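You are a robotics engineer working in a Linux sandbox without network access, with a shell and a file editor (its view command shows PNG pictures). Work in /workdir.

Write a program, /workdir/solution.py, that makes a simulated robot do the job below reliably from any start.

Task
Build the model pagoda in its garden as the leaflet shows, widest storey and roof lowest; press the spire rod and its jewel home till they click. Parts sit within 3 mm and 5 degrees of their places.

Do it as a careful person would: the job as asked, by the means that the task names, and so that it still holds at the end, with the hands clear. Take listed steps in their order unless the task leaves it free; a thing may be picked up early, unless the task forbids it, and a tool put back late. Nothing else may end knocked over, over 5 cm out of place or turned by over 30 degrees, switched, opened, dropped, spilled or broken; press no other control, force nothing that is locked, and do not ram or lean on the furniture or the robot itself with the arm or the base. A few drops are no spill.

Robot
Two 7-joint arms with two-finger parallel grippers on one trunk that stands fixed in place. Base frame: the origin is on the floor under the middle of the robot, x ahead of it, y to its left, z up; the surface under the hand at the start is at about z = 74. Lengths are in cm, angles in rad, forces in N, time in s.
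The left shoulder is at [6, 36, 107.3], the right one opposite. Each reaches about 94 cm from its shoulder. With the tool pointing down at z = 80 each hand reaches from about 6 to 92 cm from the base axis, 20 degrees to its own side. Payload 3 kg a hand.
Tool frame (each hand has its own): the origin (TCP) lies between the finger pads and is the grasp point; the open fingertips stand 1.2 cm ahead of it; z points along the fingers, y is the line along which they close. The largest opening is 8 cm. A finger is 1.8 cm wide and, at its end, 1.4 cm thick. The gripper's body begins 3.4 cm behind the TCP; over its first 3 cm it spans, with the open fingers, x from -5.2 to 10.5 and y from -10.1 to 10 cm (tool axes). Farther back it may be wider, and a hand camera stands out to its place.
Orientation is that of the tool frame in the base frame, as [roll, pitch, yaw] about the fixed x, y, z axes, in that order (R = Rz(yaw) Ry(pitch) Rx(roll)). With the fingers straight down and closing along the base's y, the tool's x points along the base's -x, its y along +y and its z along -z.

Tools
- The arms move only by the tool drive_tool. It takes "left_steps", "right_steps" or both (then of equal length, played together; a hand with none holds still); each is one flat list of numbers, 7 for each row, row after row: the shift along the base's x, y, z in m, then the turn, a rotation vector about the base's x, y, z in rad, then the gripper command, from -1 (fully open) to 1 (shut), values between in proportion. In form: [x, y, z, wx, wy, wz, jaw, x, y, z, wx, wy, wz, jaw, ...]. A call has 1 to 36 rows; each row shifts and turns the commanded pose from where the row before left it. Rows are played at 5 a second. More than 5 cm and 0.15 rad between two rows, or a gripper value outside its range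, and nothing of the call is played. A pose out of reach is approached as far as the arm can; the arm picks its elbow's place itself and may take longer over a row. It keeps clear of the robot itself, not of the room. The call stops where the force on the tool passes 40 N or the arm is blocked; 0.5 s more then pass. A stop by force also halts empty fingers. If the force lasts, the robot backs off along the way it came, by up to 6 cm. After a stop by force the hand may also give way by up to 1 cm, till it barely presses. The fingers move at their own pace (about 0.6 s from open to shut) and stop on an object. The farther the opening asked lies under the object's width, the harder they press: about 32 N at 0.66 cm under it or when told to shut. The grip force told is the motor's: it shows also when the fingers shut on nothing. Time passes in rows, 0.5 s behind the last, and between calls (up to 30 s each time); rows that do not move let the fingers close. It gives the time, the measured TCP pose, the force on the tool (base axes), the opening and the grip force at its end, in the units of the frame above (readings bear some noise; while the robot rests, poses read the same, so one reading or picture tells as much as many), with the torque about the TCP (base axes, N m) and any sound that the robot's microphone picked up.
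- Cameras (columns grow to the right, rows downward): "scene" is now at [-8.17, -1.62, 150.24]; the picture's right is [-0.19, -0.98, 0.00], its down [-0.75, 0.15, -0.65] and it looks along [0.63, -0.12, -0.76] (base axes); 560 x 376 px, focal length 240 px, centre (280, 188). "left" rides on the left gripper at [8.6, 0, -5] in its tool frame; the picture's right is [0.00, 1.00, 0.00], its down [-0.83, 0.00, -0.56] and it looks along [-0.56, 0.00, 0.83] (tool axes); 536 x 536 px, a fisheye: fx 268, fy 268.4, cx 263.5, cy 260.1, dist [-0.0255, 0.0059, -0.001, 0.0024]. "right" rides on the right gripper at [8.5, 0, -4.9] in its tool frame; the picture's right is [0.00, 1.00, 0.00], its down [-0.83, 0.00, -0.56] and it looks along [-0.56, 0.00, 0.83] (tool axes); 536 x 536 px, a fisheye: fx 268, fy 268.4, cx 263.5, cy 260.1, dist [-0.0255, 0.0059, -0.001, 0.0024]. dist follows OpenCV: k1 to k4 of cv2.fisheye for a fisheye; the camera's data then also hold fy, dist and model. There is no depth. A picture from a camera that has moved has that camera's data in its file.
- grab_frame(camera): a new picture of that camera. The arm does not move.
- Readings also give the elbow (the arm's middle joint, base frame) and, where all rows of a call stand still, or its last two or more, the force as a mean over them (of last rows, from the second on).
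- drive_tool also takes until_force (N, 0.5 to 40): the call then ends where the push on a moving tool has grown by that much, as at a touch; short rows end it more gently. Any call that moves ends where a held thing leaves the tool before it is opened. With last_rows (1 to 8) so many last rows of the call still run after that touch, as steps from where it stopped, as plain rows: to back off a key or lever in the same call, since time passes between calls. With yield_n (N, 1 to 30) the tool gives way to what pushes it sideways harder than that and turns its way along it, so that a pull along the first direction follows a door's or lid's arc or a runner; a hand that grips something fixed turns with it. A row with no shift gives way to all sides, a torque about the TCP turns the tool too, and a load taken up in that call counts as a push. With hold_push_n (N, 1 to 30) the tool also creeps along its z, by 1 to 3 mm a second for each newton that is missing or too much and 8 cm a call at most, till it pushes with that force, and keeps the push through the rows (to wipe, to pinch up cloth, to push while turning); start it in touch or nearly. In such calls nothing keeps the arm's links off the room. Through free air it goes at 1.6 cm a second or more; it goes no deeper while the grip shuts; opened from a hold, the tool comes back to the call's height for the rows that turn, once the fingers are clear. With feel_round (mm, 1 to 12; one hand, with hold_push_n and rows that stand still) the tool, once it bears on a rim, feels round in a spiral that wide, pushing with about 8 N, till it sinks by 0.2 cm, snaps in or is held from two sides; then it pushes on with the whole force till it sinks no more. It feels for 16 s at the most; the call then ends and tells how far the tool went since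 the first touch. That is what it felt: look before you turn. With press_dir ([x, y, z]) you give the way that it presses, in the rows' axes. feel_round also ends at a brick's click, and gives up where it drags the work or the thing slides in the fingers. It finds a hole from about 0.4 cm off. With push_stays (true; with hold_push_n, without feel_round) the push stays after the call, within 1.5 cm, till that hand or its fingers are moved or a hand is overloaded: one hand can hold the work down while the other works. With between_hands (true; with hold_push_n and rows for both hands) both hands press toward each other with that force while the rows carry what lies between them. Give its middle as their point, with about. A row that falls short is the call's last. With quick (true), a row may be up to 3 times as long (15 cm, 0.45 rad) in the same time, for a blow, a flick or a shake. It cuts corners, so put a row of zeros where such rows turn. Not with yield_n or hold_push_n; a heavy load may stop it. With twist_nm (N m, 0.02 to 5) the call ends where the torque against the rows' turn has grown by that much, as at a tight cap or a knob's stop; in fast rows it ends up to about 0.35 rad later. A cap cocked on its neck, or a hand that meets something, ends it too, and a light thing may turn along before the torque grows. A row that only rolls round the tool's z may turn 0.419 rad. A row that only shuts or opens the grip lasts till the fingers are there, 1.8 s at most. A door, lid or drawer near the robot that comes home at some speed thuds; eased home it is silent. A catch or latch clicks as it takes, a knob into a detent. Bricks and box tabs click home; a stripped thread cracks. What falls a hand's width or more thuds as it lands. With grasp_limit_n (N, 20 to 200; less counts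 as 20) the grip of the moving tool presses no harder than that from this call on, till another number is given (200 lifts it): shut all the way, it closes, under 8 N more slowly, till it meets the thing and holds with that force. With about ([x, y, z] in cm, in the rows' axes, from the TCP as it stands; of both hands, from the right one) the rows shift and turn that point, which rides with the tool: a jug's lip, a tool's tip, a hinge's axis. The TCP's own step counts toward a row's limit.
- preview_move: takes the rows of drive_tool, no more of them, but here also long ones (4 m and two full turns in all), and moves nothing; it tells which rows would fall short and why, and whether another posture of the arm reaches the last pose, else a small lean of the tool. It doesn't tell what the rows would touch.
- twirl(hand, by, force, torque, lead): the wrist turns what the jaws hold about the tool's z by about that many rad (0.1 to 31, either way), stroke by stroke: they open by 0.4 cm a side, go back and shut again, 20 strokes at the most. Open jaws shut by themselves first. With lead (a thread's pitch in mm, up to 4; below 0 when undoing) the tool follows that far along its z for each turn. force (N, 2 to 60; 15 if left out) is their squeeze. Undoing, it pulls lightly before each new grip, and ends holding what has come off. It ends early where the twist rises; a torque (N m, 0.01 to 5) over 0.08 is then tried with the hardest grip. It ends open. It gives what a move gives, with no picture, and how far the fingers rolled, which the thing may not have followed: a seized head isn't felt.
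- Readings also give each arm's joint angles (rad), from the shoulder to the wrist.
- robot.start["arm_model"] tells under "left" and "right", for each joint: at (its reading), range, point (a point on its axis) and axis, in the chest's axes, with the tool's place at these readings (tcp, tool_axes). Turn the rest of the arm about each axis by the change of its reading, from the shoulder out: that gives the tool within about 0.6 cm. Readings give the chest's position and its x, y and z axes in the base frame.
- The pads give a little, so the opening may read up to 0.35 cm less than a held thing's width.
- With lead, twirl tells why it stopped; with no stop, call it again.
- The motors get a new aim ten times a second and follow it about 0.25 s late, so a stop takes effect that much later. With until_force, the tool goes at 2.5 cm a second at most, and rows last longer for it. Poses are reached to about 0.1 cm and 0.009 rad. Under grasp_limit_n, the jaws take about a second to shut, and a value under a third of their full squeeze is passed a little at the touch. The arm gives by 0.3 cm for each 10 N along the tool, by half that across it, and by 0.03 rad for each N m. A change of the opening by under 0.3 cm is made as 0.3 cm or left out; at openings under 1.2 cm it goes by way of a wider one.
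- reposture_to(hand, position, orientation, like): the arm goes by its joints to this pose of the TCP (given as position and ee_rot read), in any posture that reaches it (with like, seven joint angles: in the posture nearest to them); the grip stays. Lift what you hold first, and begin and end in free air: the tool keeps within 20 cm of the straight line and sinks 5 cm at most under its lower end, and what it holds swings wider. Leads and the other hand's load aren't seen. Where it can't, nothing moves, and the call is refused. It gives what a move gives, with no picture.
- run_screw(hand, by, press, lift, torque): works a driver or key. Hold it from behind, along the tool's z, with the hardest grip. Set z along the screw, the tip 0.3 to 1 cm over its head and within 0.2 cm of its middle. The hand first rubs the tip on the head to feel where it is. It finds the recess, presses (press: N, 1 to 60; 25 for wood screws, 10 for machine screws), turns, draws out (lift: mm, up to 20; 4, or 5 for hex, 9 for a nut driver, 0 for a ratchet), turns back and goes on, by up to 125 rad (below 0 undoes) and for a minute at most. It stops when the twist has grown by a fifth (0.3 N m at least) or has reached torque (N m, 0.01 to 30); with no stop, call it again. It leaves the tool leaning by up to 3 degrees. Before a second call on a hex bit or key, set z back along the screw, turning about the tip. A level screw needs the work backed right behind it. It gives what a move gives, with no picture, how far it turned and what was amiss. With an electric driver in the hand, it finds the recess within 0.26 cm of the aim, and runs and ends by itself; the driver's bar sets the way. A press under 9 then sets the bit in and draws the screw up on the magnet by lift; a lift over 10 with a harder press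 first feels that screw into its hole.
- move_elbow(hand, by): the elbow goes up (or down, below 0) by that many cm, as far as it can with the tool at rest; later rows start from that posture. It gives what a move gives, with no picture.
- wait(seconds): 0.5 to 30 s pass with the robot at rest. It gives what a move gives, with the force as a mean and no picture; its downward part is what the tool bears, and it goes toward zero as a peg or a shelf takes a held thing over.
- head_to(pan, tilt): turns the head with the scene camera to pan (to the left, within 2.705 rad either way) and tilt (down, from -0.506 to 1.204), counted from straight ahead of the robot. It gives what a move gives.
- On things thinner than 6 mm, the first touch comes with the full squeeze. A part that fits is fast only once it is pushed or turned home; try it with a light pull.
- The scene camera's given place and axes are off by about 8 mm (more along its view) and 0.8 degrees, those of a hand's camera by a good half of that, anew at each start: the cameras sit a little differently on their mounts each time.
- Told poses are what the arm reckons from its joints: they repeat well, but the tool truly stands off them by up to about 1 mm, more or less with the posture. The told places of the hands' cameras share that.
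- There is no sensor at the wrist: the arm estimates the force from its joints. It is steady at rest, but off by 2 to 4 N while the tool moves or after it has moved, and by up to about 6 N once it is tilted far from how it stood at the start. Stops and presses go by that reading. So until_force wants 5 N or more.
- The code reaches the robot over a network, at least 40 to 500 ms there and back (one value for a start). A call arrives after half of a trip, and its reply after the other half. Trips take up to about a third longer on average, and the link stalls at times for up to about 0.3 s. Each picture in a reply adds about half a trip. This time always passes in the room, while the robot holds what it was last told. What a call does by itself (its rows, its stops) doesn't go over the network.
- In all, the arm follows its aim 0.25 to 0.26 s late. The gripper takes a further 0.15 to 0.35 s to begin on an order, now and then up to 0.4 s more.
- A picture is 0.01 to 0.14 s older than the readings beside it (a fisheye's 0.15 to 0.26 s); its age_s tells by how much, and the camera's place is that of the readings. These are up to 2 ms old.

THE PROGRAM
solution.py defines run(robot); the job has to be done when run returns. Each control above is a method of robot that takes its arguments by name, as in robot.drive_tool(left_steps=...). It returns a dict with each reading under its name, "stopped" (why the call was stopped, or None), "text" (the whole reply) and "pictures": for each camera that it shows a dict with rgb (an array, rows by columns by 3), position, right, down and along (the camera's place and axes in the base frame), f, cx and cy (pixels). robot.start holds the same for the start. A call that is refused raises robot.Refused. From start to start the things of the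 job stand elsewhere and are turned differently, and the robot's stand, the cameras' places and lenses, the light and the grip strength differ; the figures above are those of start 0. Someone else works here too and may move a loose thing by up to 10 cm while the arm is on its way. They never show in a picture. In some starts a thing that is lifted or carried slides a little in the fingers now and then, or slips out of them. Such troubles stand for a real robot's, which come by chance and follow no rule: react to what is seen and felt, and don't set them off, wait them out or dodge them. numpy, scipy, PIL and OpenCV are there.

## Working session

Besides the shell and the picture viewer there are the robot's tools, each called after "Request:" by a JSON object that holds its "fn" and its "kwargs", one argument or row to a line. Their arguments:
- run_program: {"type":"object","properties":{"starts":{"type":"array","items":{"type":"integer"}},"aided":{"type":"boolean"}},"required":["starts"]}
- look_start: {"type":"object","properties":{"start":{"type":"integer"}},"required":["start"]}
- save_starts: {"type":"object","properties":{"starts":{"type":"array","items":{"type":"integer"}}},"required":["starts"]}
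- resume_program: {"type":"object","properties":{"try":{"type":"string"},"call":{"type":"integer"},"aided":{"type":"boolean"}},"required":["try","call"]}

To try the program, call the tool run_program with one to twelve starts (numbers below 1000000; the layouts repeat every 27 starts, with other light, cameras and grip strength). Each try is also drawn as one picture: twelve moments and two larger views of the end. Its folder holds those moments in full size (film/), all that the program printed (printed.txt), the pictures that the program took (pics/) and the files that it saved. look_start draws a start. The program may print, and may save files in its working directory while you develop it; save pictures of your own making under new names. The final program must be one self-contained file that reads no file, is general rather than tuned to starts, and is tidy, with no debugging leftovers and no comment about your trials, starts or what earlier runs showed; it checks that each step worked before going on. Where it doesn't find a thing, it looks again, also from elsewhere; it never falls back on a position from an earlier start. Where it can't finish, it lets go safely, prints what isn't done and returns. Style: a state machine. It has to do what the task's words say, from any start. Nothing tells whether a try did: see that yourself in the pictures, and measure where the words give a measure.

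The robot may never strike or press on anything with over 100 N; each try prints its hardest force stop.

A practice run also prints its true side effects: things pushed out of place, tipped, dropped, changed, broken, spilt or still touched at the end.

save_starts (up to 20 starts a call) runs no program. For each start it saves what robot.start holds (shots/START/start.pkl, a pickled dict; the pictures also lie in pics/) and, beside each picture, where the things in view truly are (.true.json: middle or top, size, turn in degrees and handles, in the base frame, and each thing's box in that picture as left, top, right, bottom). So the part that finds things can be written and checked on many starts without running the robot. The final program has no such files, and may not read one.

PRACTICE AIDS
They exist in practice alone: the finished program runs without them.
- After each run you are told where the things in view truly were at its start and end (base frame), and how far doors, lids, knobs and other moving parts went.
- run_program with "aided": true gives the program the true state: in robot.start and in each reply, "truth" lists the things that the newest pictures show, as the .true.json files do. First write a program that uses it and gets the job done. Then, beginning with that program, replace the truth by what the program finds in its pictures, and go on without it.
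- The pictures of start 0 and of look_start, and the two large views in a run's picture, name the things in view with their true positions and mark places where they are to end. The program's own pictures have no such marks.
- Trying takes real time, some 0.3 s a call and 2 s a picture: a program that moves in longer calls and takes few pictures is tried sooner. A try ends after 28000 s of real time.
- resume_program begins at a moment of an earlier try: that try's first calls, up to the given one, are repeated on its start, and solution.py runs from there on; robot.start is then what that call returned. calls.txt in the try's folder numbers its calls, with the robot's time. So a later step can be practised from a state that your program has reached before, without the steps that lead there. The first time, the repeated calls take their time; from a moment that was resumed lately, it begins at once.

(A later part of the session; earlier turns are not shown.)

Request:
{"fn": "run_program", "kwargs": {
  "starts": [8,11,12,13,14,21]
}}

```text
start 8: the program ran to its end; ended at 107 s after 61 calls; force stops 0; side effects: none; picture: runs/016_start8/film.png
truly, at the start (base frame, cm): widest pagoda storey middle [82.2, 2.5, 75.1], turned -57.0 degrees; widest pagoda roof middle [61.6, -43.6, 75.4], turned -41.0 degrees; wide pagoda storey middle [41.9, 3.4, 75.1], turned -177.0 degrees; wide pagoda roof middle [77.7, -24.7, 75.4], turned -144.0 degrees; middling pagoda storey middle [40.5, 31.5, 75.1], turned 161.0 degrees; middling pagoda roof middle [44.2, -23.5, 75.4], turned -99.0 degrees; narrow pagoda storey middle [57.1, 15.2, 75.1], turned -113.0 degrees; narrow pagoda roof middle [79.4, -43.3, 75.4], turned 177.0 degrees; narrowest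 pagoda storey middle [73.3, 1.2, 75.1], turned -65.0 degrees; narrowest pagoda roof middle [75.7, -9.3, 76.0], turned 14.0 degrees; model lantern middle [58.7, 26.1, 76.3], turned 6.0 degrees; model lantern middle [78.8, 38.4, 76.3], turned 132.0 degrees; model tree middle [93.2, 18.2, 78.1], turned 132.0 degrees; model stair middle [56.5, 31.6, 75.0], turned 42.0 degrees; spire dome middle [85.1, 16.6, 74.6], turned -121.0 degrees; ring stack middle [72.8, 29.8, 77.2], turned -153.0 degrees
truly, at the end (base frame, cm): widest pagoda storey middle [82.2, 2.5, 75.1], turned -57.0 degrees; widest pagoda roof middle [61.6, -43.6, 75.4], turned -41.0 degrees; wide pagoda storey middle [41.9, 3.4, 75.1], turned -177.0 degrees; wide pagoda roof middle [77.7, -24.7, 75.4], turned -144.0 degrees; middling pagoda storey middle [40.5, 31.5, 75.1], turned 161.0 degrees; middling pagoda roof middle [44.2, -23.5, 75.4], turned -99.0 degrees; narrow pagoda storey middle [57.1, 15.2, 75.1], turned -113.0 degrees; narrow pagoda roof middle [79.4, -43.3, 75.4], turned 177.0 degrees; narrowest pagoda storey middle [73.3, 1.2, 75.1], turned -65.0 degrees; narrowest pagoda roof middle [75.7, -9.3, 76.0], turned 14.0 degrees; model lantern middle [58.7, 26.1, 76.3], turned 6.0 degrees; model lantern middle [78.8, 38.4, 76.3], turned 132.0 degrees; model tree middle [93.2, 18.2, 78.1], turned 132.0 degrees; model stair middle [56.5, 31.6, 75.0], turned 42.0 degrees; spire dome middle [85.1, 16.6, 74.6], turned -121.0 degrees; ring stack middle [72.8, 29.8, 77.2], turned -153.0 degrees
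[58.62198992 -5.78270433 75.6       ]

start 11: the program ran to its end; ended at 86 s after 58 calls; force stops 0; side effects: none; picture: runs/016_start11/film.png
truly, at the start (base frame, cm): widest pagoda storey middle [85.1, 3.4, 75.1], turned -127.0 degrees; widest pagoda roof middle [47.1, -63.7, 75.4], turned 10.0 degrees; wide pagoda storey middle [37.8, -10.3, 75.1], turned -110.0 degrees; wide pagoda roof middle [72.0, -48.2, 75.4], turned -75.0 degrees; middling pagoda storey middle [76.8, 20.3, 75.1], turned 106.0 degrees; middling pagoda roof middle [57.9, -49.7, 75.4], turned 97.0 degrees; narrow pagoda storey middle [62.7, 0.7, 75.1], turned -147.0 degrees; narrow pagoda roof middle [69.1, -64.3, 75.4], turned 73.0 degrees; narrowest pagoda storey middle [42.3, -30.2, 75.1], turned -17.0 degrees; narrowest pagoda roof middle [79.1, -24.1, 76.0], turned -13.0 degrees; model lantern middle [68.0, 7.7, 76.3], turned -6.0 degrees; model lantern middle [66.0, 3.9, 75.1], turned -76.0 degrees; model tree middle [45.9, 11.8, 78.1], turned -80.0 degrees; model stair middle [63.8, 12.4, 75.0], turned 167.0 degrees; spire dome middle [72.9, -36.5, 74.6], turned -20.0 degrees; ring stack middle [73.6, 6.7, 77.2], turned -129.0 degrees
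truly, at the end (base frame, cm): widest pagoda storey middle [85.1, 3.4, 75.1], turned -127.0 degrees; widest pagoda roof middle [47.1, -63.7, 75.4], turned 10.0 degrees; wide pagoda storey middle [37.8, -10.3, 75.1], turned -110.0 degrees; wide pagoda roof middle [72.0, -48.2, 75.4], turned -75.0 degrees; middling pagoda storey middle [76.8, 20.3, 75.1], turned 106.0 degrees; middling pagoda roof middle [57.9, -49.7, 75.4], turned 97.0 degrees; narrow pagoda storey middle [62.7, 0.7, 75.1], turned -147.0 degrees; narrow pagoda roof middle [69.1, -64.3, 75.4], turned 73.0 degrees; narrowest pagoda storey middle [42.3, -30.2, 75.1], turned -17.0 degrees; narrowest pagoda roof middle [79.1, -24.1, 76.0], turned -13.0 degrees; model lantern middle [68.0, 7.7, 76.3], turned -6.0 degrees; model lantern middle [66.0, 3.9, 75.1], turned -76.0 degrees; model tree middle [45.9, 11.8, 78.1], turned -80.0 degrees; model stair middle [63.8, 12.4, 75.0], turned 167.0 degrees; spire dome middle [72.9, -36.5, 74.6], turned -20.0 degrees; ring stack middle [73.6, 6.7, 77.2], turned -129.0 degrees
[ 57.78754781 -25.16227837  75.6       ]
no left -60

start 12: the program ran to its end; ended at 103 s after 58 calls; force stops 0; side effects: none; picture: runs/016_start12/film.png
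truly, at the start (base frame, cm): widest pagoda storey middle [41.3, 0.8, 75.1], turned 57.0 degrees; widest pagoda roof middle [47.5, -60.8, 75.4], turned 26.0 degrees; wide pagoda storey middle [54.0, 24.8, 75.1], turned 68.0 degrees; wide pagoda roof middle [72.3, -41.3, 75.4], turned -98.0 degrees; middling pagoda storey middle [41.8, -21.9, 75.1], turned -119.0 degrees; middling pagoda roof middle [47.6, -43.9, 75.4], turned -120.0 degrees; narrow pagoda storey middle [83.3, 23.1, 75.1], turned -84.0 degrees; narrow pagoda roof middle [72.4, -58.4, 75.4], turned 115.0 degrees; narrowest pagoda storey middle [82.8, 12.2, 75.1], turned 51.0 degrees; narrowest pagoda roof middle [77.1, -28.3, 76.0], turned 172.0 degrees; model lantern middle [82.4, -5.9, 76.3], turned -124.0 degrees; model lantern middle [81.9, 0.9, 76.3], turned 84.0 degrees; model tree middle [43.2, 20.8, 78.1], turned -131.0 degrees; model stair middle [75.8, -13.5, 75.0], turned -12.0 degrees; spire dome middle [83.3, -12.0, 74.6], turned -126.0 degrees; ring stack middle [59.7, 2.6, 75.7], turned 23.0 degrees
truly, at the end (base frame, cm): widest pagoda storey middle [41.3, 0.8, 75.1], turned 57.0 degrees; widest pagoda roof middle [47.5, -60.8, 75.4], turned 26.0 degrees; wide pagoda storey middle [54.0, 24.8, 75.1], turned 68.0 degrees; wide pagoda roof middle [72.3, -41.3, 75.4], turned -98.0 degrees; middling pagoda storey middle [41.8, -21.9, 75.1], turned -119.0 degrees; middling pagoda roof middle [47.6, -43.9, 75.4], turned -120.0 degrees; narrow pagoda storey middle [83.3, 23.1, 75.1], turned -84.0 degrees; narrow pagoda roof middle [72.4, -58.4, 75.4], turned 115.0 degrees; narrowest pagoda storey middle [82.8, 12.2, 75.1], turned 51.0 degrees; narrowest pagoda roof middle [77.1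, -28.3, 76.0], turned 172.0 degrees; model lantern middle [82.4, -5.9, 76.3], turned -124.0 degrees; model lantern middle [81.9, 0.9, 76.3], turned 84.0 degrees; model tree middle [43.2, 20.8, 78.1], turned -131.0 degrees; model stair middle [75.8, -13.5, 75.0], turned -12.0 degrees; spire dome middle [83.3, -12.0, 74.6], turned -126.0 degrees; ring stack middle [59.7, 2.6, 75.7], turned 23.0 degrees
[ 58.45901689 -20.02868461  75.6       ]
no left -60

start 13: the program ran to its end; ended at 81 s after 61 calls; force stops 0; side effects: none; picture: runs/016_start13/film.png
truly, at the start (base frame, cm): widest pagoda storey middle [34.1, 8.0, 75.1], turned 56.0 degrees; widest pagoda roof middle [44.1, -55.1, 75.4], turned -125.0 degrees; wide pagoda storey middle [50.1, 6.3, 75.1], turned 131.0 degrees; wide pagoda roof middle [66.1, -36.5, 75.4], turned -52.0 degrees; middling pagoda storey middle [88.2, 7.2, 75.1], turned 146.0 degrees; middling pagoda roof middle [40.3, -29.2, 75.4], turned 52.0 degrees; narrow pagoda storey middle [80.3, -12.9, 75.1], turned 6.0 degrees; narrow pagoda roof middle [65.3, -58.1, 75.4], turned -28.0 degrees; narrowest pagoda storey middle [69.0, 29.8, 75.1], turned -133.0 degrees; narrowest pagoda roof middle [75.6, -22.5, 76.0], turned -91.0 degrees; model lantern middle [62.4, 3.5, 76.3], turned -86.0 degrees; model lantern middle [71.8, -5.3, 76.3], turned -156.0 degrees; model tree middle [61.1, 19.7, 78.1], turned -177.0 degrees; model stair middle [62.4, 9.0, 75.0], turned 128.0 degrees; spire dome middle [47.0, -10.6, 74.6], turned -36.0 degrees; ring stack middle [66.9, 10.0, 75.7], turned -155.0 degrees
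truly, at the end (base frame, cm): widest pagoda storey middle [34.1, 8.0, 75.1], turned 56.0 degrees; widest pagoda roof middle [44.1, -55.1, 75.4], turned -125.0 degrees; wide pagoda storey middle [50.1, 6.3, 75.1], turned 131.0 degrees; wide pagoda roof middle [66.1, -36.5, 75.4], turned -52.0 degrees; middling pagoda storey middle [88.2, 7.2, 75.1], turned 146.0 degrees; middling pagoda roof middle [40.3, -29.2, 75.4], turned 52.0 degrees; narrow pagoda storey middle [80.3, -12.9, 75.1], turned 6.0 degrees; narrow pagoda roof middle [65.3, -58.1, 75.4], turned -28.0 degrees; narrowest pagoda storey middle [69.0, 29.8, 75.1], turned -133.0 degrees; narrowest pagoda roof middle [75.6, -22.5, 76.0], turned -91.0 degrees; model lantern middle [62.4, 3.5, 76.3], turned -86.0 degrees; model lantern middle [71.8, -5.3, 76.3], turned -156.0 degrees; model tree middle [61.1, 19.7, 78.1], turned -177.0 degrees; model stair middle [62.4, 9.0, 75.0], turned 128.0 degrees; spire dome middle [47.0, -10.6, 74.6], turned -36.0 degrees; ring stack middle [66.9, 10.0, 75.7], turned -155.0 degrees
[ 58.94096928 -15.14710251  75.6       ]

start 14: the program ran to its end; ended at 97 s after 61 calls; force stops 0; side effects: none; picture: runs/016_start14/film.png
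truly, at the start (base frame, cm): widest pagoda storey middle [90.8, 15.4, 75.1], turned -172.0 degrees; widest pagoda roof middle [45.8, -43.4, 75.4], turned 52.0 degrees; wide pagoda storey middle [61.1, 34.9, 75.1], turned -85.0 degrees; wide pagoda roof middle [79.1, -16.8, 75.4], turned 11.0 degrees; middling pagoda storey middle [42.2, 5.3, 75.1], turned 34.0 degrees; middling pagoda roof middle [42.9, -18.8, 75.4], turned -120.0 degrees; narrow pagoda storey middle [59.8, 15.5, 75.1], turned -20.0 degrees; narrow pagoda roof middle [67.4, -30.3, 75.4], turned 1.0 degrees; narrowest pagoda storey middle [48.0, 37.0, 75.1], turned 121.0 degrees; narrowest pagoda roof middle [77.8, -2.5, 76.0], turned -87.0 degrees; model lantern middle [47.6, 26.4, 76.3], turned 143.0 degrees; model lantern middle [42.7, 16.2, 76.3], turned -137.0 degrees; model tree middle [66.0, 26.2, 78.1], turned 132.0 degrees; model stair middle [87.9, 28.5, 75.0], turned -168.0 degrees; spire dome middle [57.3, 22.2, 74.6], turned 80.0 degrees; ring stack middle [57.8, 9.2, 75.7], turned 171.0 degrees
truly, at the end (base frame, cm): widest pagoda storey middle [90.8, 15.4, 75.1], turned -172.0 degrees; widest pagoda roof middle [45.8, -43.4, 75.4], turned 52.0 degrees; wide pagoda storey middle [61.1, 34.9, 75.1], turned -85.0 degrees; wide pagoda roof middle [79.1, -16.8, 75.4], turned 11.0 degrees; middling pagoda storey middle [42.2, 5.3, 75.1], turned 34.0 degrees; middling pagoda roof middle [42.9, -18.8, 75.4], turned -120.0 degrees; narrow pagoda storey middle [59.8, 15.5, 75.1], turned -20.0 degrees; narrow pagoda roof middle [67.4, -30.3, 75.4], turned 1.0 degrees; narrowest pagoda storey middle [48.0, 37.0, 75.1], turned 121.0 degrees; narrowest pagoda roof middle [77.8, -2.5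, 76.0], turned -87.0 degrees; model lantern middle [47.6, 26.4, 76.3], turned 143.0 degrees; model lantern middle [42.7, 16.2, 76.3], turned -137.0 degrees; model tree middle [66.0, 26.2, 78.1], turned 132.0 degrees; model stair middle [87.9, 28.5, 75.0], turned -168.0 degrees; spire dome middle [57.3, 22.2, 74.6], turned 80.0 degrees; ring stack middle [57.8, 9.2, 75.7], turned 171.0 degrees
[58.15403542 -5.25598631 75.6       ]

start 21: the program ran to its end; ended at 81 s after 61 calls; force stops 0; side effects: none; picture: runs/016_start21/film.png
truly, at the start (base frame, cm): widest pagoda storey middle [41.6, -7.7, 75.1], turned -90.0 degrees; widest pagoda roof middle [53.5, -55.0, 75.4], turned 45.0 degrees; wide pagoda storey middle [40.6, -16.3, 75.1], turned 17.0 degrees; wide pagoda roof middle [70.6, -42.6, 75.4], turned 161.0 degrees; middling pagoda storey middle [44.9, 9.6, 75.1], turned -62.0 degrees; middling pagoda roof middle [52.4, -35.8, 75.4], turned 21.0 degrees; narrow pagoda storey middle [67.0, 1.0, 75.1], turned -109.0 degrees; narrow pagoda roof middle [69.4, -60.6, 75.4], turned 175.0 degrees; narrowest pagoda storey middle [52.7, 20.4, 75.1], turned -14.0 degrees; narrowest pagoda roof middle [79.1, -23.3, 76.0], turned -91.0 degrees; model lantern middle [45.8, 2.4, 76.3], turned 156.0 degrees; model lantern middle [84.7, -9.1, 76.3], turned -105.0 degrees; model tree middle [81.5, -1.2, 78.1], turned -142.0 degrees; model stair middle [70.2, 29.3, 75.0], turned -169.0 degrees; spire dome middle [61.0, 5.2, 74.6], turned 18.0 degrees; ring stack middle [64.8, 8.6, 75.7], turned 97.0 degrees
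truly, at the end (base frame, cm): widest pagoda storey middle [41.6, -7.7, 75.1], turned -90.0 degrees; widest pagoda roof middle [53.5, -55.0, 75.4], turned 45.0 degrees; wide pagoda storey middle [40.6, -16.3, 75.1], turned 17.0 degrees; wide pagoda roof middle [70.6, -42.6, 75.4], turned 161.0 degrees; middling pagoda storey middle [44.9, 9.6, 75.1], turned -62.0 degrees; middling pagoda roof middle [52.4, -35.8, 75.4], turned 21.0 degrees; narrow pagoda storey middle [67.0, 1.0, 75.1], turned -109.0 degrees; narrow pagoda roof middle [69.4, -60.6, 75.4], turned 175.0 degrees; narrowest pagoda storey middle [52.7, 20.4, 75.1], turned -14.0 degrees; narrowest pagoda roof middle [79.1, -23.3, 76.0], turned -91.0 degrees; model lantern middle [45.8, 2.4, 76.3], turned 156.0 degrees; model lantern middle [84.7, -9.1, 76.3], turned -105.0 degrees; model tree middle [81.5, -1.2, 78.1], turned -142.0 degrees; model stair middle [70.2, 29.3, 75.0], turned -169.0 degrees; spire dome middle [61.0, 5.2, 74.6], turned 18.0 degrees; ring stack middle [64.8, 8.6, 75.7], turned 97.0 degrees
[ 58.13856326 -15.88373502  75.6       ]
```

```bash
free -m
```

```text
               total        used        free      shared  buff/cache   available
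Mem:            3984         315        3607          13         281        3668
Swap:              0           0           0
```

```bash
cd /workdir && ls && wc -l src/*.py && cat src/1_geometry.py src/2_shapes.py
```

```text
__pycache__
build.sh
cal0.pkl
cal1.pkl
dbg.py
dev.py
explore1.py
f1.py
f2.py
f3.py
f4.py
f5.py
f6.py
f7.py
fitdev.py
k1.py
kin.py
pics
rec.py
runs
shots
sol.py
solution.py
src
start0
stats.py
truth27.pkl
v
vlib.py
  120 src/1_geometry.py
  297 src/2_shapes.py
  280 src/3_vision.py
  240 src/4_arms.py
  937 total
"""Builds the model pagoda in its garden with two arms and their hand cameras.

Lengths are in cm, angles in rad. A pose is a 4x4 matrix in the base frame.
"""
from dataclasses import dataclass
from functools import cached_property, lru_cache
from itertools import product

import cv2
import numpy as np
from scipy.spatial import ConvexHull
from scipy.spatial.transform import Rotation

TABLE = 74.0
WORK_AREA = ((20.0, -82.0), (99.0, 52.0))
DEGREE = np.pi / 180
QUARTER = np.pi / 2


# ---------------------------------------------------------------- geometry

def frame(shift=(0, 0, 0), turn=(0, 0, 0)):
    """The pose with this origin and this rotation vector."""
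    pose = np.eye(4)
    pose[:3, :3] = cv2.Rodrigues(np.array(turn, float))[0]
    pose[:3, 3] = shift
    return pose


def yawed(angle):
    return frame(turn=(0, 0, angle))


def pitched(angle):
    return frame(turn=(0, angle, 0))


def lifted(height):
    return frame((0, 0, height))


def inverse(pose):
    return np.linalg.inv(pose)


def placed(pose, points):
    return np.asarray(points, float) @ pose[:3, :3].T + pose[:3, 3]


def length(vectors):
    return np.sqrt(np.einsum("...i,...i", vectors, vectors))


def unit(vectors):
    return vectors / np.maximum(length(vectors), 1e-9)[..., None]


def turn_between(start, end):
    """The rotation vector, in base axes, that turns one pose into the other."""
    return Rotation.from_matrix(end[:3, :3] @ start[:3, :3].T).as_rotvec()


def turn_onto(start, end):
    """The rotation vector that lays one unit vector onto another."""
    axis = np.cross(start, end)
    return unit(axis) * np.arctan2(length(axis), np.dot(start, end))


def turned_about(point, turn):
    return frame(point, turn) @ frame(-np.asarray(point))


def wrapped(angle, period=2 * np.pi):
    return (angle + period / 2) % period - period / 2


def lean(pose):
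    """How far the pose's z is from straight up."""
    return np.arccos(np.clip(pose[2, 2], -1, 1))


def pointing(position, yaw=0.0, tilt=0.0):
    """A tool pose: fingers down, then tilted away from the camera's side, then turned."""
    return frame(position, (0, 0, yaw)) @ pitched(np.pi - tilt)


def swing_and_yaw(tool):
    swing = turn_onto(np.array([0, 0, -1.0]), tool[:3, 2])
    level = frame(turn=-swing) @ tool
    return swing, np.arctan2(-level[0, 1], level[1, 1])


def shares(distance, angle, stride):
    """Progress after each row of a move, gentler at both ends."""
    count = int(np.ceil(max(distance / stride, angle / 0.12))) + 1
    steps = np.ones(count)
    steps[[0, -1]] = 0.5
    return np.cumsum(steps) / steps.sum()


def straight(start, end, stride):
    """Poses along the direct way between two poses."""
    shift, turn = end[:3, 3] - start[:3, 3], turn_between(start, end)
    return [frame(start[:3, 3] + s * shift, s * turn) @ frame(-start[:3, 3]) @ start
            for s in shares(length(shift), length(turn), stride)]


def sweep(start, end, spin, stride):
    """Poses between two tool poses, turning the way round that is nearest to spin."""
    (swing, yaw), (end_swing, end_yaw) = swing_and_yaw(start), swing_and_yaw(end)
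    spin += wrapped(end_yaw - yaw - spin)
    shift, tip = end[:3, 3] - start[:3, 3], end_swing - swing
    return [frame(start[:3, 3] + s * shift, swing + s * tip) @ pointing((0, 0, 0), yaw + s * spin)
            for s in shares(length(shift), abs(spin) + length(tip), stride)]


def box_corners(low, high):
    return np.array(list(product(*zip(low, high))), float)


# ---------------------------------------------------------------- shapes of the parts

PLAIN, RED, GOLD, WOOD, GREEN, SLATE, STONE, BROWN, UNSEEN = range(9)


def square(half, z, deep=None, x=0.0, y=0.0):
    """Corners of a level rectangle that spans half each way in x, and deep in y."""
    return np.array([[1, 1, 0], [-1, 1, 0], [-1, -1, 0], [1, -1, 0]]) * (half, deep or half, 0) + (x, y, z)


def circle(radius, z, count=16):
    angles = np.arange(count) * 2 * np.pi / count
    return np.c_[radius * np.cos(angles), radius * np.sin(angles), np.full(count, z)]


class Shape:
    """Coloured convex solids, with sample points along the edges that show in pictures."""

    def __init__(self, spacing=0.3):
        self.spacing = spacing
        self.planes, self.colours, self.corners = [], [], []
        self.edges, self.flanks = [], []

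    def solid(self, colour, *loops):
        self.corners.append(np.vstack(loops))
        self.planes.append(np.unique(ConvexHull(self.corners[-1]).equations.round(5), axis=0))
        self.colours.append(colour)

    def edge(self, start, end, facing=(0, 0, 0)):
        """A sharp edge; with facing, one that counts only when seen from that side."""
        start, run = np.array(start, float), np.subtract(end, start)
        count = max(1, int(length(run) / self.spacing) - 1)
        self.edges += [(start + run * (i + 1) / (count + 1), unit(run), facing) for i in range(count)]

    def loop(self, corners):
        for start, end in zip(corners, np.roll(corners, -1, 0)):
            self.edge(start, end)

    def block(self, colour, lower, upper, foot=True):
        self.solid(colour, lower, upper)
        for corners in [upper] + [lower] * foot:
            self.loop(corners)
        if upper[0, 2] - lower[0, 2] > 0.45:
            for start, end in zip(lower, upper):
                self.edge(start, end)

    def peg(self, colour, half, top, chamfer):
        self.solid(colour, square(half - chamfer, 0), square(half, chamfer), square(half, top))
        self.loop(square(half - chamfer / 2, chamfer / 2))
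        for start, end in zip(square(half, chamfer), square(half, top)):
            self.edge(start, end)

    def rim(self, radius, z):
        points = circle(radius, z, max(10, int(22 * radius)))
        self.edges += [(point, (-point[1] / radius, point[0] / radius, 0), (0, 0, 0)) for point in points]

    def turned(self, colour, *profile):
        """A convex solid of revolution through these (radius, height) pairs."""
        self.solid(colour, *[circle(*point) for point in profile])
        for (r0, z0), (r1, z1) in zip(profile, profile[1:]):
            count = max(1, round(np.hypot(r1 - r0, z1 - z0) / 0.22))
            self.flanks += [(r0 + (r1 - r0) * s, z0 + (z1 - z0) * s, (r1 - r0) / (z1 - z0))
                            for s in (np.arange(count) + 0.5) / count]

    def finish(self):
        most = max(map(len, self.planes))
        self.planes = np.array([np.resize(planes, (most, 4)) for planes in self.planes], np.float32)
        self.colours = np.array(self.colours)
        self.edges = np.array(self.edges, float).reshape(-1, 3, 3)
        self.flanks = np.array(self.flanks).reshape(-1, 3)
        self.corners = np.vstack(self.corners)
        self.low, self.high = self.corners.min(0), self.corners.max(0)
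        self.middle = (self.low + self.high) / 2
        self.radius = length(self.corners - self.middle).max()
        return self

    def cast(self, origins, directions, shrink=0.0):
        """How far each ray goes to the shape (inf if it misses), and the colour it meets."""
        normals = self.planes[..., :3].reshape(-1, 3).T
        layout = (-1, *self.planes.shape[:2])
        out = (np.float32(origins) @ normals).reshape(layout) + self.planes[..., 3] + np.float32(shrink)
        rate = (np.float32(directions) @ normals).reshape(layout) + np.float32(1e-9)
        crossing = -out / rate
        enter = np.where(rate < 0, crossing, 0).max(2)
        enter[enter >= np.where(rate > 0, crossing, np.inf).min(2)] = np.inf
        return enter.min(1), self.colours[enter.argmin(1)]

    def outline(self, eye):
        """Edge points and their tangents, with the contours of round solids as seen from eye."""
        points, tangents, facing = self.edges.transpose(1, 0, 2)
        shown = ((eye - points) * facing).sum(1) >= 0
        points, tangents = [points[shown]], [tangents[shown]]
        radius, z, slope = self.flanks.T
        cosine = (radius + slope * (eye[2] - z)) / np.hypot(*eye[:2])
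        radius, z, slope, cosine = (values[abs(cosine) < 0.97] for values in (radius, z, slope, cosine))
        for side in (1, -1):
            angle = np.arctan2(eye[1], eye[0]) + side * np.arccos(cosine)
            points.append(np.c_[radius * np.cos(angle), radius * np.sin(angle), z])
            tangents.append(unit(np.c_[slope * np.cos(angle), slope * np.sin(angle), np.ones_like(z)]))
        return np.vstack(points), np.vstack(tangents)

    @cached_property
    def skin(self):
        """Points all over the surface, for keeping clear of it."""
        step = 0.35 if self.radius < 5 else 0.6
        points = [self.corners]
        for axis, side in product(range(3), (1, -1)):
            spans = [np.linspace(a + 0.02, b - 0.02, int((b - a) / step) + 2) for a, b in zip(self.low, self.high)]
            spans[axis] = [-30.0 * side]
            origins = np.array(list(product(*spans)))
            direction = np.eye(3)[axis] * side
            depth = self.cast(origins, np.tile(direction, (len(origins), 1)))[0]
            points.append(origins[depth < 99] + depth[depth < 99, None] * direction)
        points = np.vstack(points)
        return points[np.unique((points / step).round(), axis=0, return_index=True)[1]]


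LAWN = 1.58
STAIR_SEAT = (-2.816, 0.0, 0.6)
LANTERN_SEATS = [(-5.2, 4.5, LAWN - 0.89), (-5.2, -4.5, LAWN - 0.89)]
TREE_SEAT = (4.5, 8.4, LAWN - 0.87)
PAGODA_SEAT = (2.6, 0.0, 2.55)
STOREY_HEIGHT, PLUG_LENGTH, ROOF_DECK, CAP_TOP = 2.18, 0.72, 1.78, 4.06
ROD_LENGTH, ROD_DEPTH, DOME_HEIGHT, JEWEL_DEPTH = 6.8, 1.17, 1.21, 0.97


def garden_shape():
    shape = Shape(0.7)
    x, deck = PAGODA_SEAT[0], PAGODA_SEAT[2]
    shape.block(BROWN, square(7.91, 0.0, 10.915), square(7.91, LAWN + 0.02, 10.915), foot=False)
    shape.solid(GREEN, square(7.45, 1.0, 10.445), square(7.45, LAWN + 0.025, 10.445))
    shape.loop(square(7.45, LAWN + 0.02, 10.445))
    shape.block(STONE, square(3.986, LAWN + 0.02, x=x), square(3.986, deck, x=x))
    shape.block(WOOD, square(2.467, deck, x=x), square(2.467, 3.345, x=x))
    shape.block(WOOD, square(2.467, 3.345, x=x), square(2.33, 3.587, x=x), foot=False)
    shape.spacing = 0.3
    for seat in LANTERN_SEATS:
        shape.loop(square(0.72, LAWN + 0.02, None, *seat[:2]))
    shape.loop(square(0.52, LAWN + 0.02, None, *TREE_SEAT[:2]))
    shape.loop(square(1.123, LAWN + 0.02, 1.546, *STAIR_SEAT[:2]))
    return shape.finish()


def rack_shape():
    shape = Shape(0.7)
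    shape.block(WOOD, square(13.25, 0, 2.6), square(13.25, 1.5, 2.6))
    return shape.finish()


def storey_shape(half):
    shape = Shape()
    for k in range(4):
        shape.solid(RED, *[placed(yawed(k * QUARTER), square(0.2, z, half, half - 0.2)) for z in (0, STOREY_HEIGHT)])
    for size, z in product((half, half - 0.39), (0, STOREY_HEIGHT)):
        shape.loop(square(size, z))
    for corner in square(half, 0):
        shape.edge(corner, corner + (0, 0, STOREY_HEIGHT))
    return shape.finish()


def roof_shape(half, plug, capped):
    shape = Shape(0.4)
    shape.peg(WOOD, plug, PLUG_LENGTH, 0.14)
    shape.solid(SLATE, square(half - 0.03, 0.8), square(half - 0.03, 0.92), square(half - 1.2, 1.1))
    along = np.linspace(-0.92, 0.92, 18)
    for k, (z, rise, side) in product(range(4), [(0.78, 0.05, 1), (0.93, 0.2, -1)]):
        eave = placed(yawed(k * QUARTER), np.c_[np.full(18, half), along * half, z + rise * along ** 2])
        for start, end in zip(eave, eave[1:]):
            shape.edge(start, end, side * yawed(k * QUARTER)[:3, 0])
    if capped:
        shape.solid(SLATE, square(half - 1.2, 1.1), square(1.1, 2.7))
        shape.spacing = 0.25
        shape.block(GOLD, square(1.106, 2.71), square(1.106, CAP_TOP))
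        shape.loop(square(0.32, CAP_TOP))
    else:
        boss = plug - 0.24
        shape.solid(SLATE, square(half - 1.2, 1.1), square(boss + 0.6, ROOF_DECK))
        shape.block(WOOD, square(boss, ROOF_DECK), square(boss, 2.65))
        shape.block(WOOD, square(boss, 2.65), square(boss - 0.1, 2.9), foot=False)
    return shape.finish()


def lantern_shape():
    shape = Shape(0.25)
    shape.peg(STONE, 0.69, 0.89, 0.1)
    shape.block(STONE, square(1.0, 0.89), square(1.0, 1.19))
    shape.solid(STONE, square(1.0, 1.19), square(0.5, 1.45))
    shape.block(STONE, square(0.5, 1.45), square(0.5, 2.5), foot=False)
    shape.block(STONE, square(0.8, 2.5), square(0.8, 3.78))
    shape.block(STONE, square(1.15, 3.78), square(1.15, 4.0))
    shape.block(STONE, square(1.15, 4.0), square(0.17, 4.74), foot=False)
    for k in range(4):
        shape.loop(placed(yawed(k * QUARTER) @ frame((0.8, 0, 3.17), (0, QUARTER, 0)), square(0.37, 0, 0.41)))
    return shape.finish()


def stair_shape():
    shape = Shape(0.25)
    steps = [(-1.1, 1.3), (-0.37, 1.63), (0.35, 1.96)]
    for front, top in steps:
        shape.solid(STONE, *[square((1.1 - front) / 2, z, 1.49, (1.1 + front) / 2) for z in (0, top)])
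    profile = [(-1.1, 0), steps[0], (-0.37, 1.3), steps[1], (0.35, 1.63), steps[2], (1.1, 1.96), (1.1, 0)]
    for x, z in profile:
        shape.edge((x, -1.49, z), (x, 1.49, z))
    for y in (-1.49, 1.49):
        shape.loop(np.array([(x, y, z) for x, z in profile]))
    return shape.finish()


def tree_shape():
    shape = Shape(0.17)
    shape.peg(BROWN, 0.5, 0.87, 0.1)
    shape.turned(BROWN, (0.48, 1.3), (0.44, 3.05))
    for colour, foot, head in [(BROWN, (0.82, 0.87), (0.48, 1.3)), (GREEN, (1.68, 3.05), (0.96, 4.67)),
                               (GREEN, (1.38, 4.67), (0.8, 6.18)), (GREEN, (0.985, 6.18), (0.08, 8.31))]:
        shape.turned(colour, foot, head)
        shape.rim(*foot)
    return shape.finish()


def gold_shape(profile, rims):
    shape = Shape()
    shape.turned(GOLD, *profile)
    for rim in rims:
        shape.rim(*rim)
    return shape.finish()


@dataclass(eq=False)
class Kind:
    """A kind of thing, the ways it can rest, and where fingers may take it."""
    name: str
    shape: Shape
    colour: int
    fold: int                # how many turns about its axis look alike; 0 if it is round
    widths: tuple = ()       # widths between the pads, closing along its y and along its x
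    floors: tuple = ()       # heights on it down to which the fingers may reach, the best first
    shifts: tuple = (0,)     # how far off its axis the pads may lie
    tips: tuple = (0,)       # angles of its axis from upright at which it can rest
    count: int = 1

    def rest(self, tip, x, y, yaw, ground=TABLE):
        """Its pose when it rests with its middle over this spot."""
        turn = yawed(yaw) @ pitched(tip)
        middle = placed(turn, self.shape.middle)
        return frame((x - middle[0], y - middle[1], ground - placed(turn, self.shape.corners)[:, 2].min())) @ turn

    def alike(self, steps=24):
        """The turns about its axis that leave it as it is."""
        count = self.fold or steps
        return np.array([yawed(2 * np.pi * k / count) for k in range(count)])


SIZES = ("widest", "wide", "middling", "narrow", "narrowest")
HALVES = (2.9, 2.65, 2.4, 2.15, 1.9)
GARDEN = Kind("garden", garden_shape(), GREEN, 1)
RACK = Kind("rack", rack_shape(), WOOD, 2)
STOREYS = [Kind(size + " storey", storey_shape(half), RED, 4, (2 * half,), (0.55,), (0, half - 0.9))
           for size, half in zip(SIZES, HALVES)]
ROOFS = [Kind(size + " roof", roof_shape(half + 2.82, half - 0.435, False), SLATE, 4, (2 * half - 1.37,), (1.92,))
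         for size, half in zip(SIZES, HALVES[:4])]
ROOFS.append(Kind("narrowest roof", roof_shape(4.72, 1.465, True), SLATE, 4, (2.2,), (2.85,)))
TREE = Kind("tree", tree_shape(), GREEN, 4, (2.7,), (3.92,), (0, 0.3), (0, 1.88))
LANTERN = Kind("lantern", lantern_shape(), STONE, 4, (2.3,), (3.05,), (0, 0.3, 0.6), (0, 1.52), count=2)
STAIR = Kind("stair", stair_shape(), STONE, 1, (3.0, 2.2), (1.12, 0.25), (0, 0.25, 0.6))
ROD = Kind("rod", gold_shape([(0.28, 0), (0.28, ROD_LENGTH)], [(0.24, 0), (0.24, ROD_LENGTH)]),
           GOLD, 0, (0.58,), (3.0,), (0, 1.0), (0, QUARTER))
DOME = Kind("dome", gold_shape([(1.04, 0), (1.04, 0.3), (0.97, 0.65), (0.72, 0.97), (0.45, DOME_HEIGHT)],
                               [(1.04, 0), (0.32, 0), (0.32, DOME_HEIGHT)]), GOLD, 0, (2.08,), (0.13,))
RINGS = Kind("ring stack", gold_shape([(0.84, 0), (0.84, 3.4)], [(0.84, 0), (0.84, 3.4), (0.33, 0), (0.33, 3.4)]),
             GOLD, 0, (1.7,), (1.1,), (0, 0.5, 0.8), (0, QUARTER))
JEWEL = Kind("jewel", gold_shape([(0.62, 0), (0.78, 0.3), (0.78, 1.2), (0.44, 1.75), (0.04, 2.25)],
                                 [(0.62, 0), (0.3, 0)]), GOLD, 0, (1.56,), (0.14,), (0, 0.55, 0.8), (0, QUARTER))
PARTS = [*ROOFS, *STOREYS, TREE, LANTERN, STAIR, ROD, DOME, RINGS, JEWEL]


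@dataclass(eq=False)
class Body:
    """One thing in the room."""
    kind: Kind
    pose: np.ndarray
    quality: float = 0.0
    built: bool = False

    @property
    def shape(self):
        return self.kind.shape

    @property
    def middle(self):
        return placed(self.pose, self.shape.middle)

    def spheres(self):
        points = placed(self.pose, self.shape.skin)
        return np.c_[points, np.zeros(len(points))]
```

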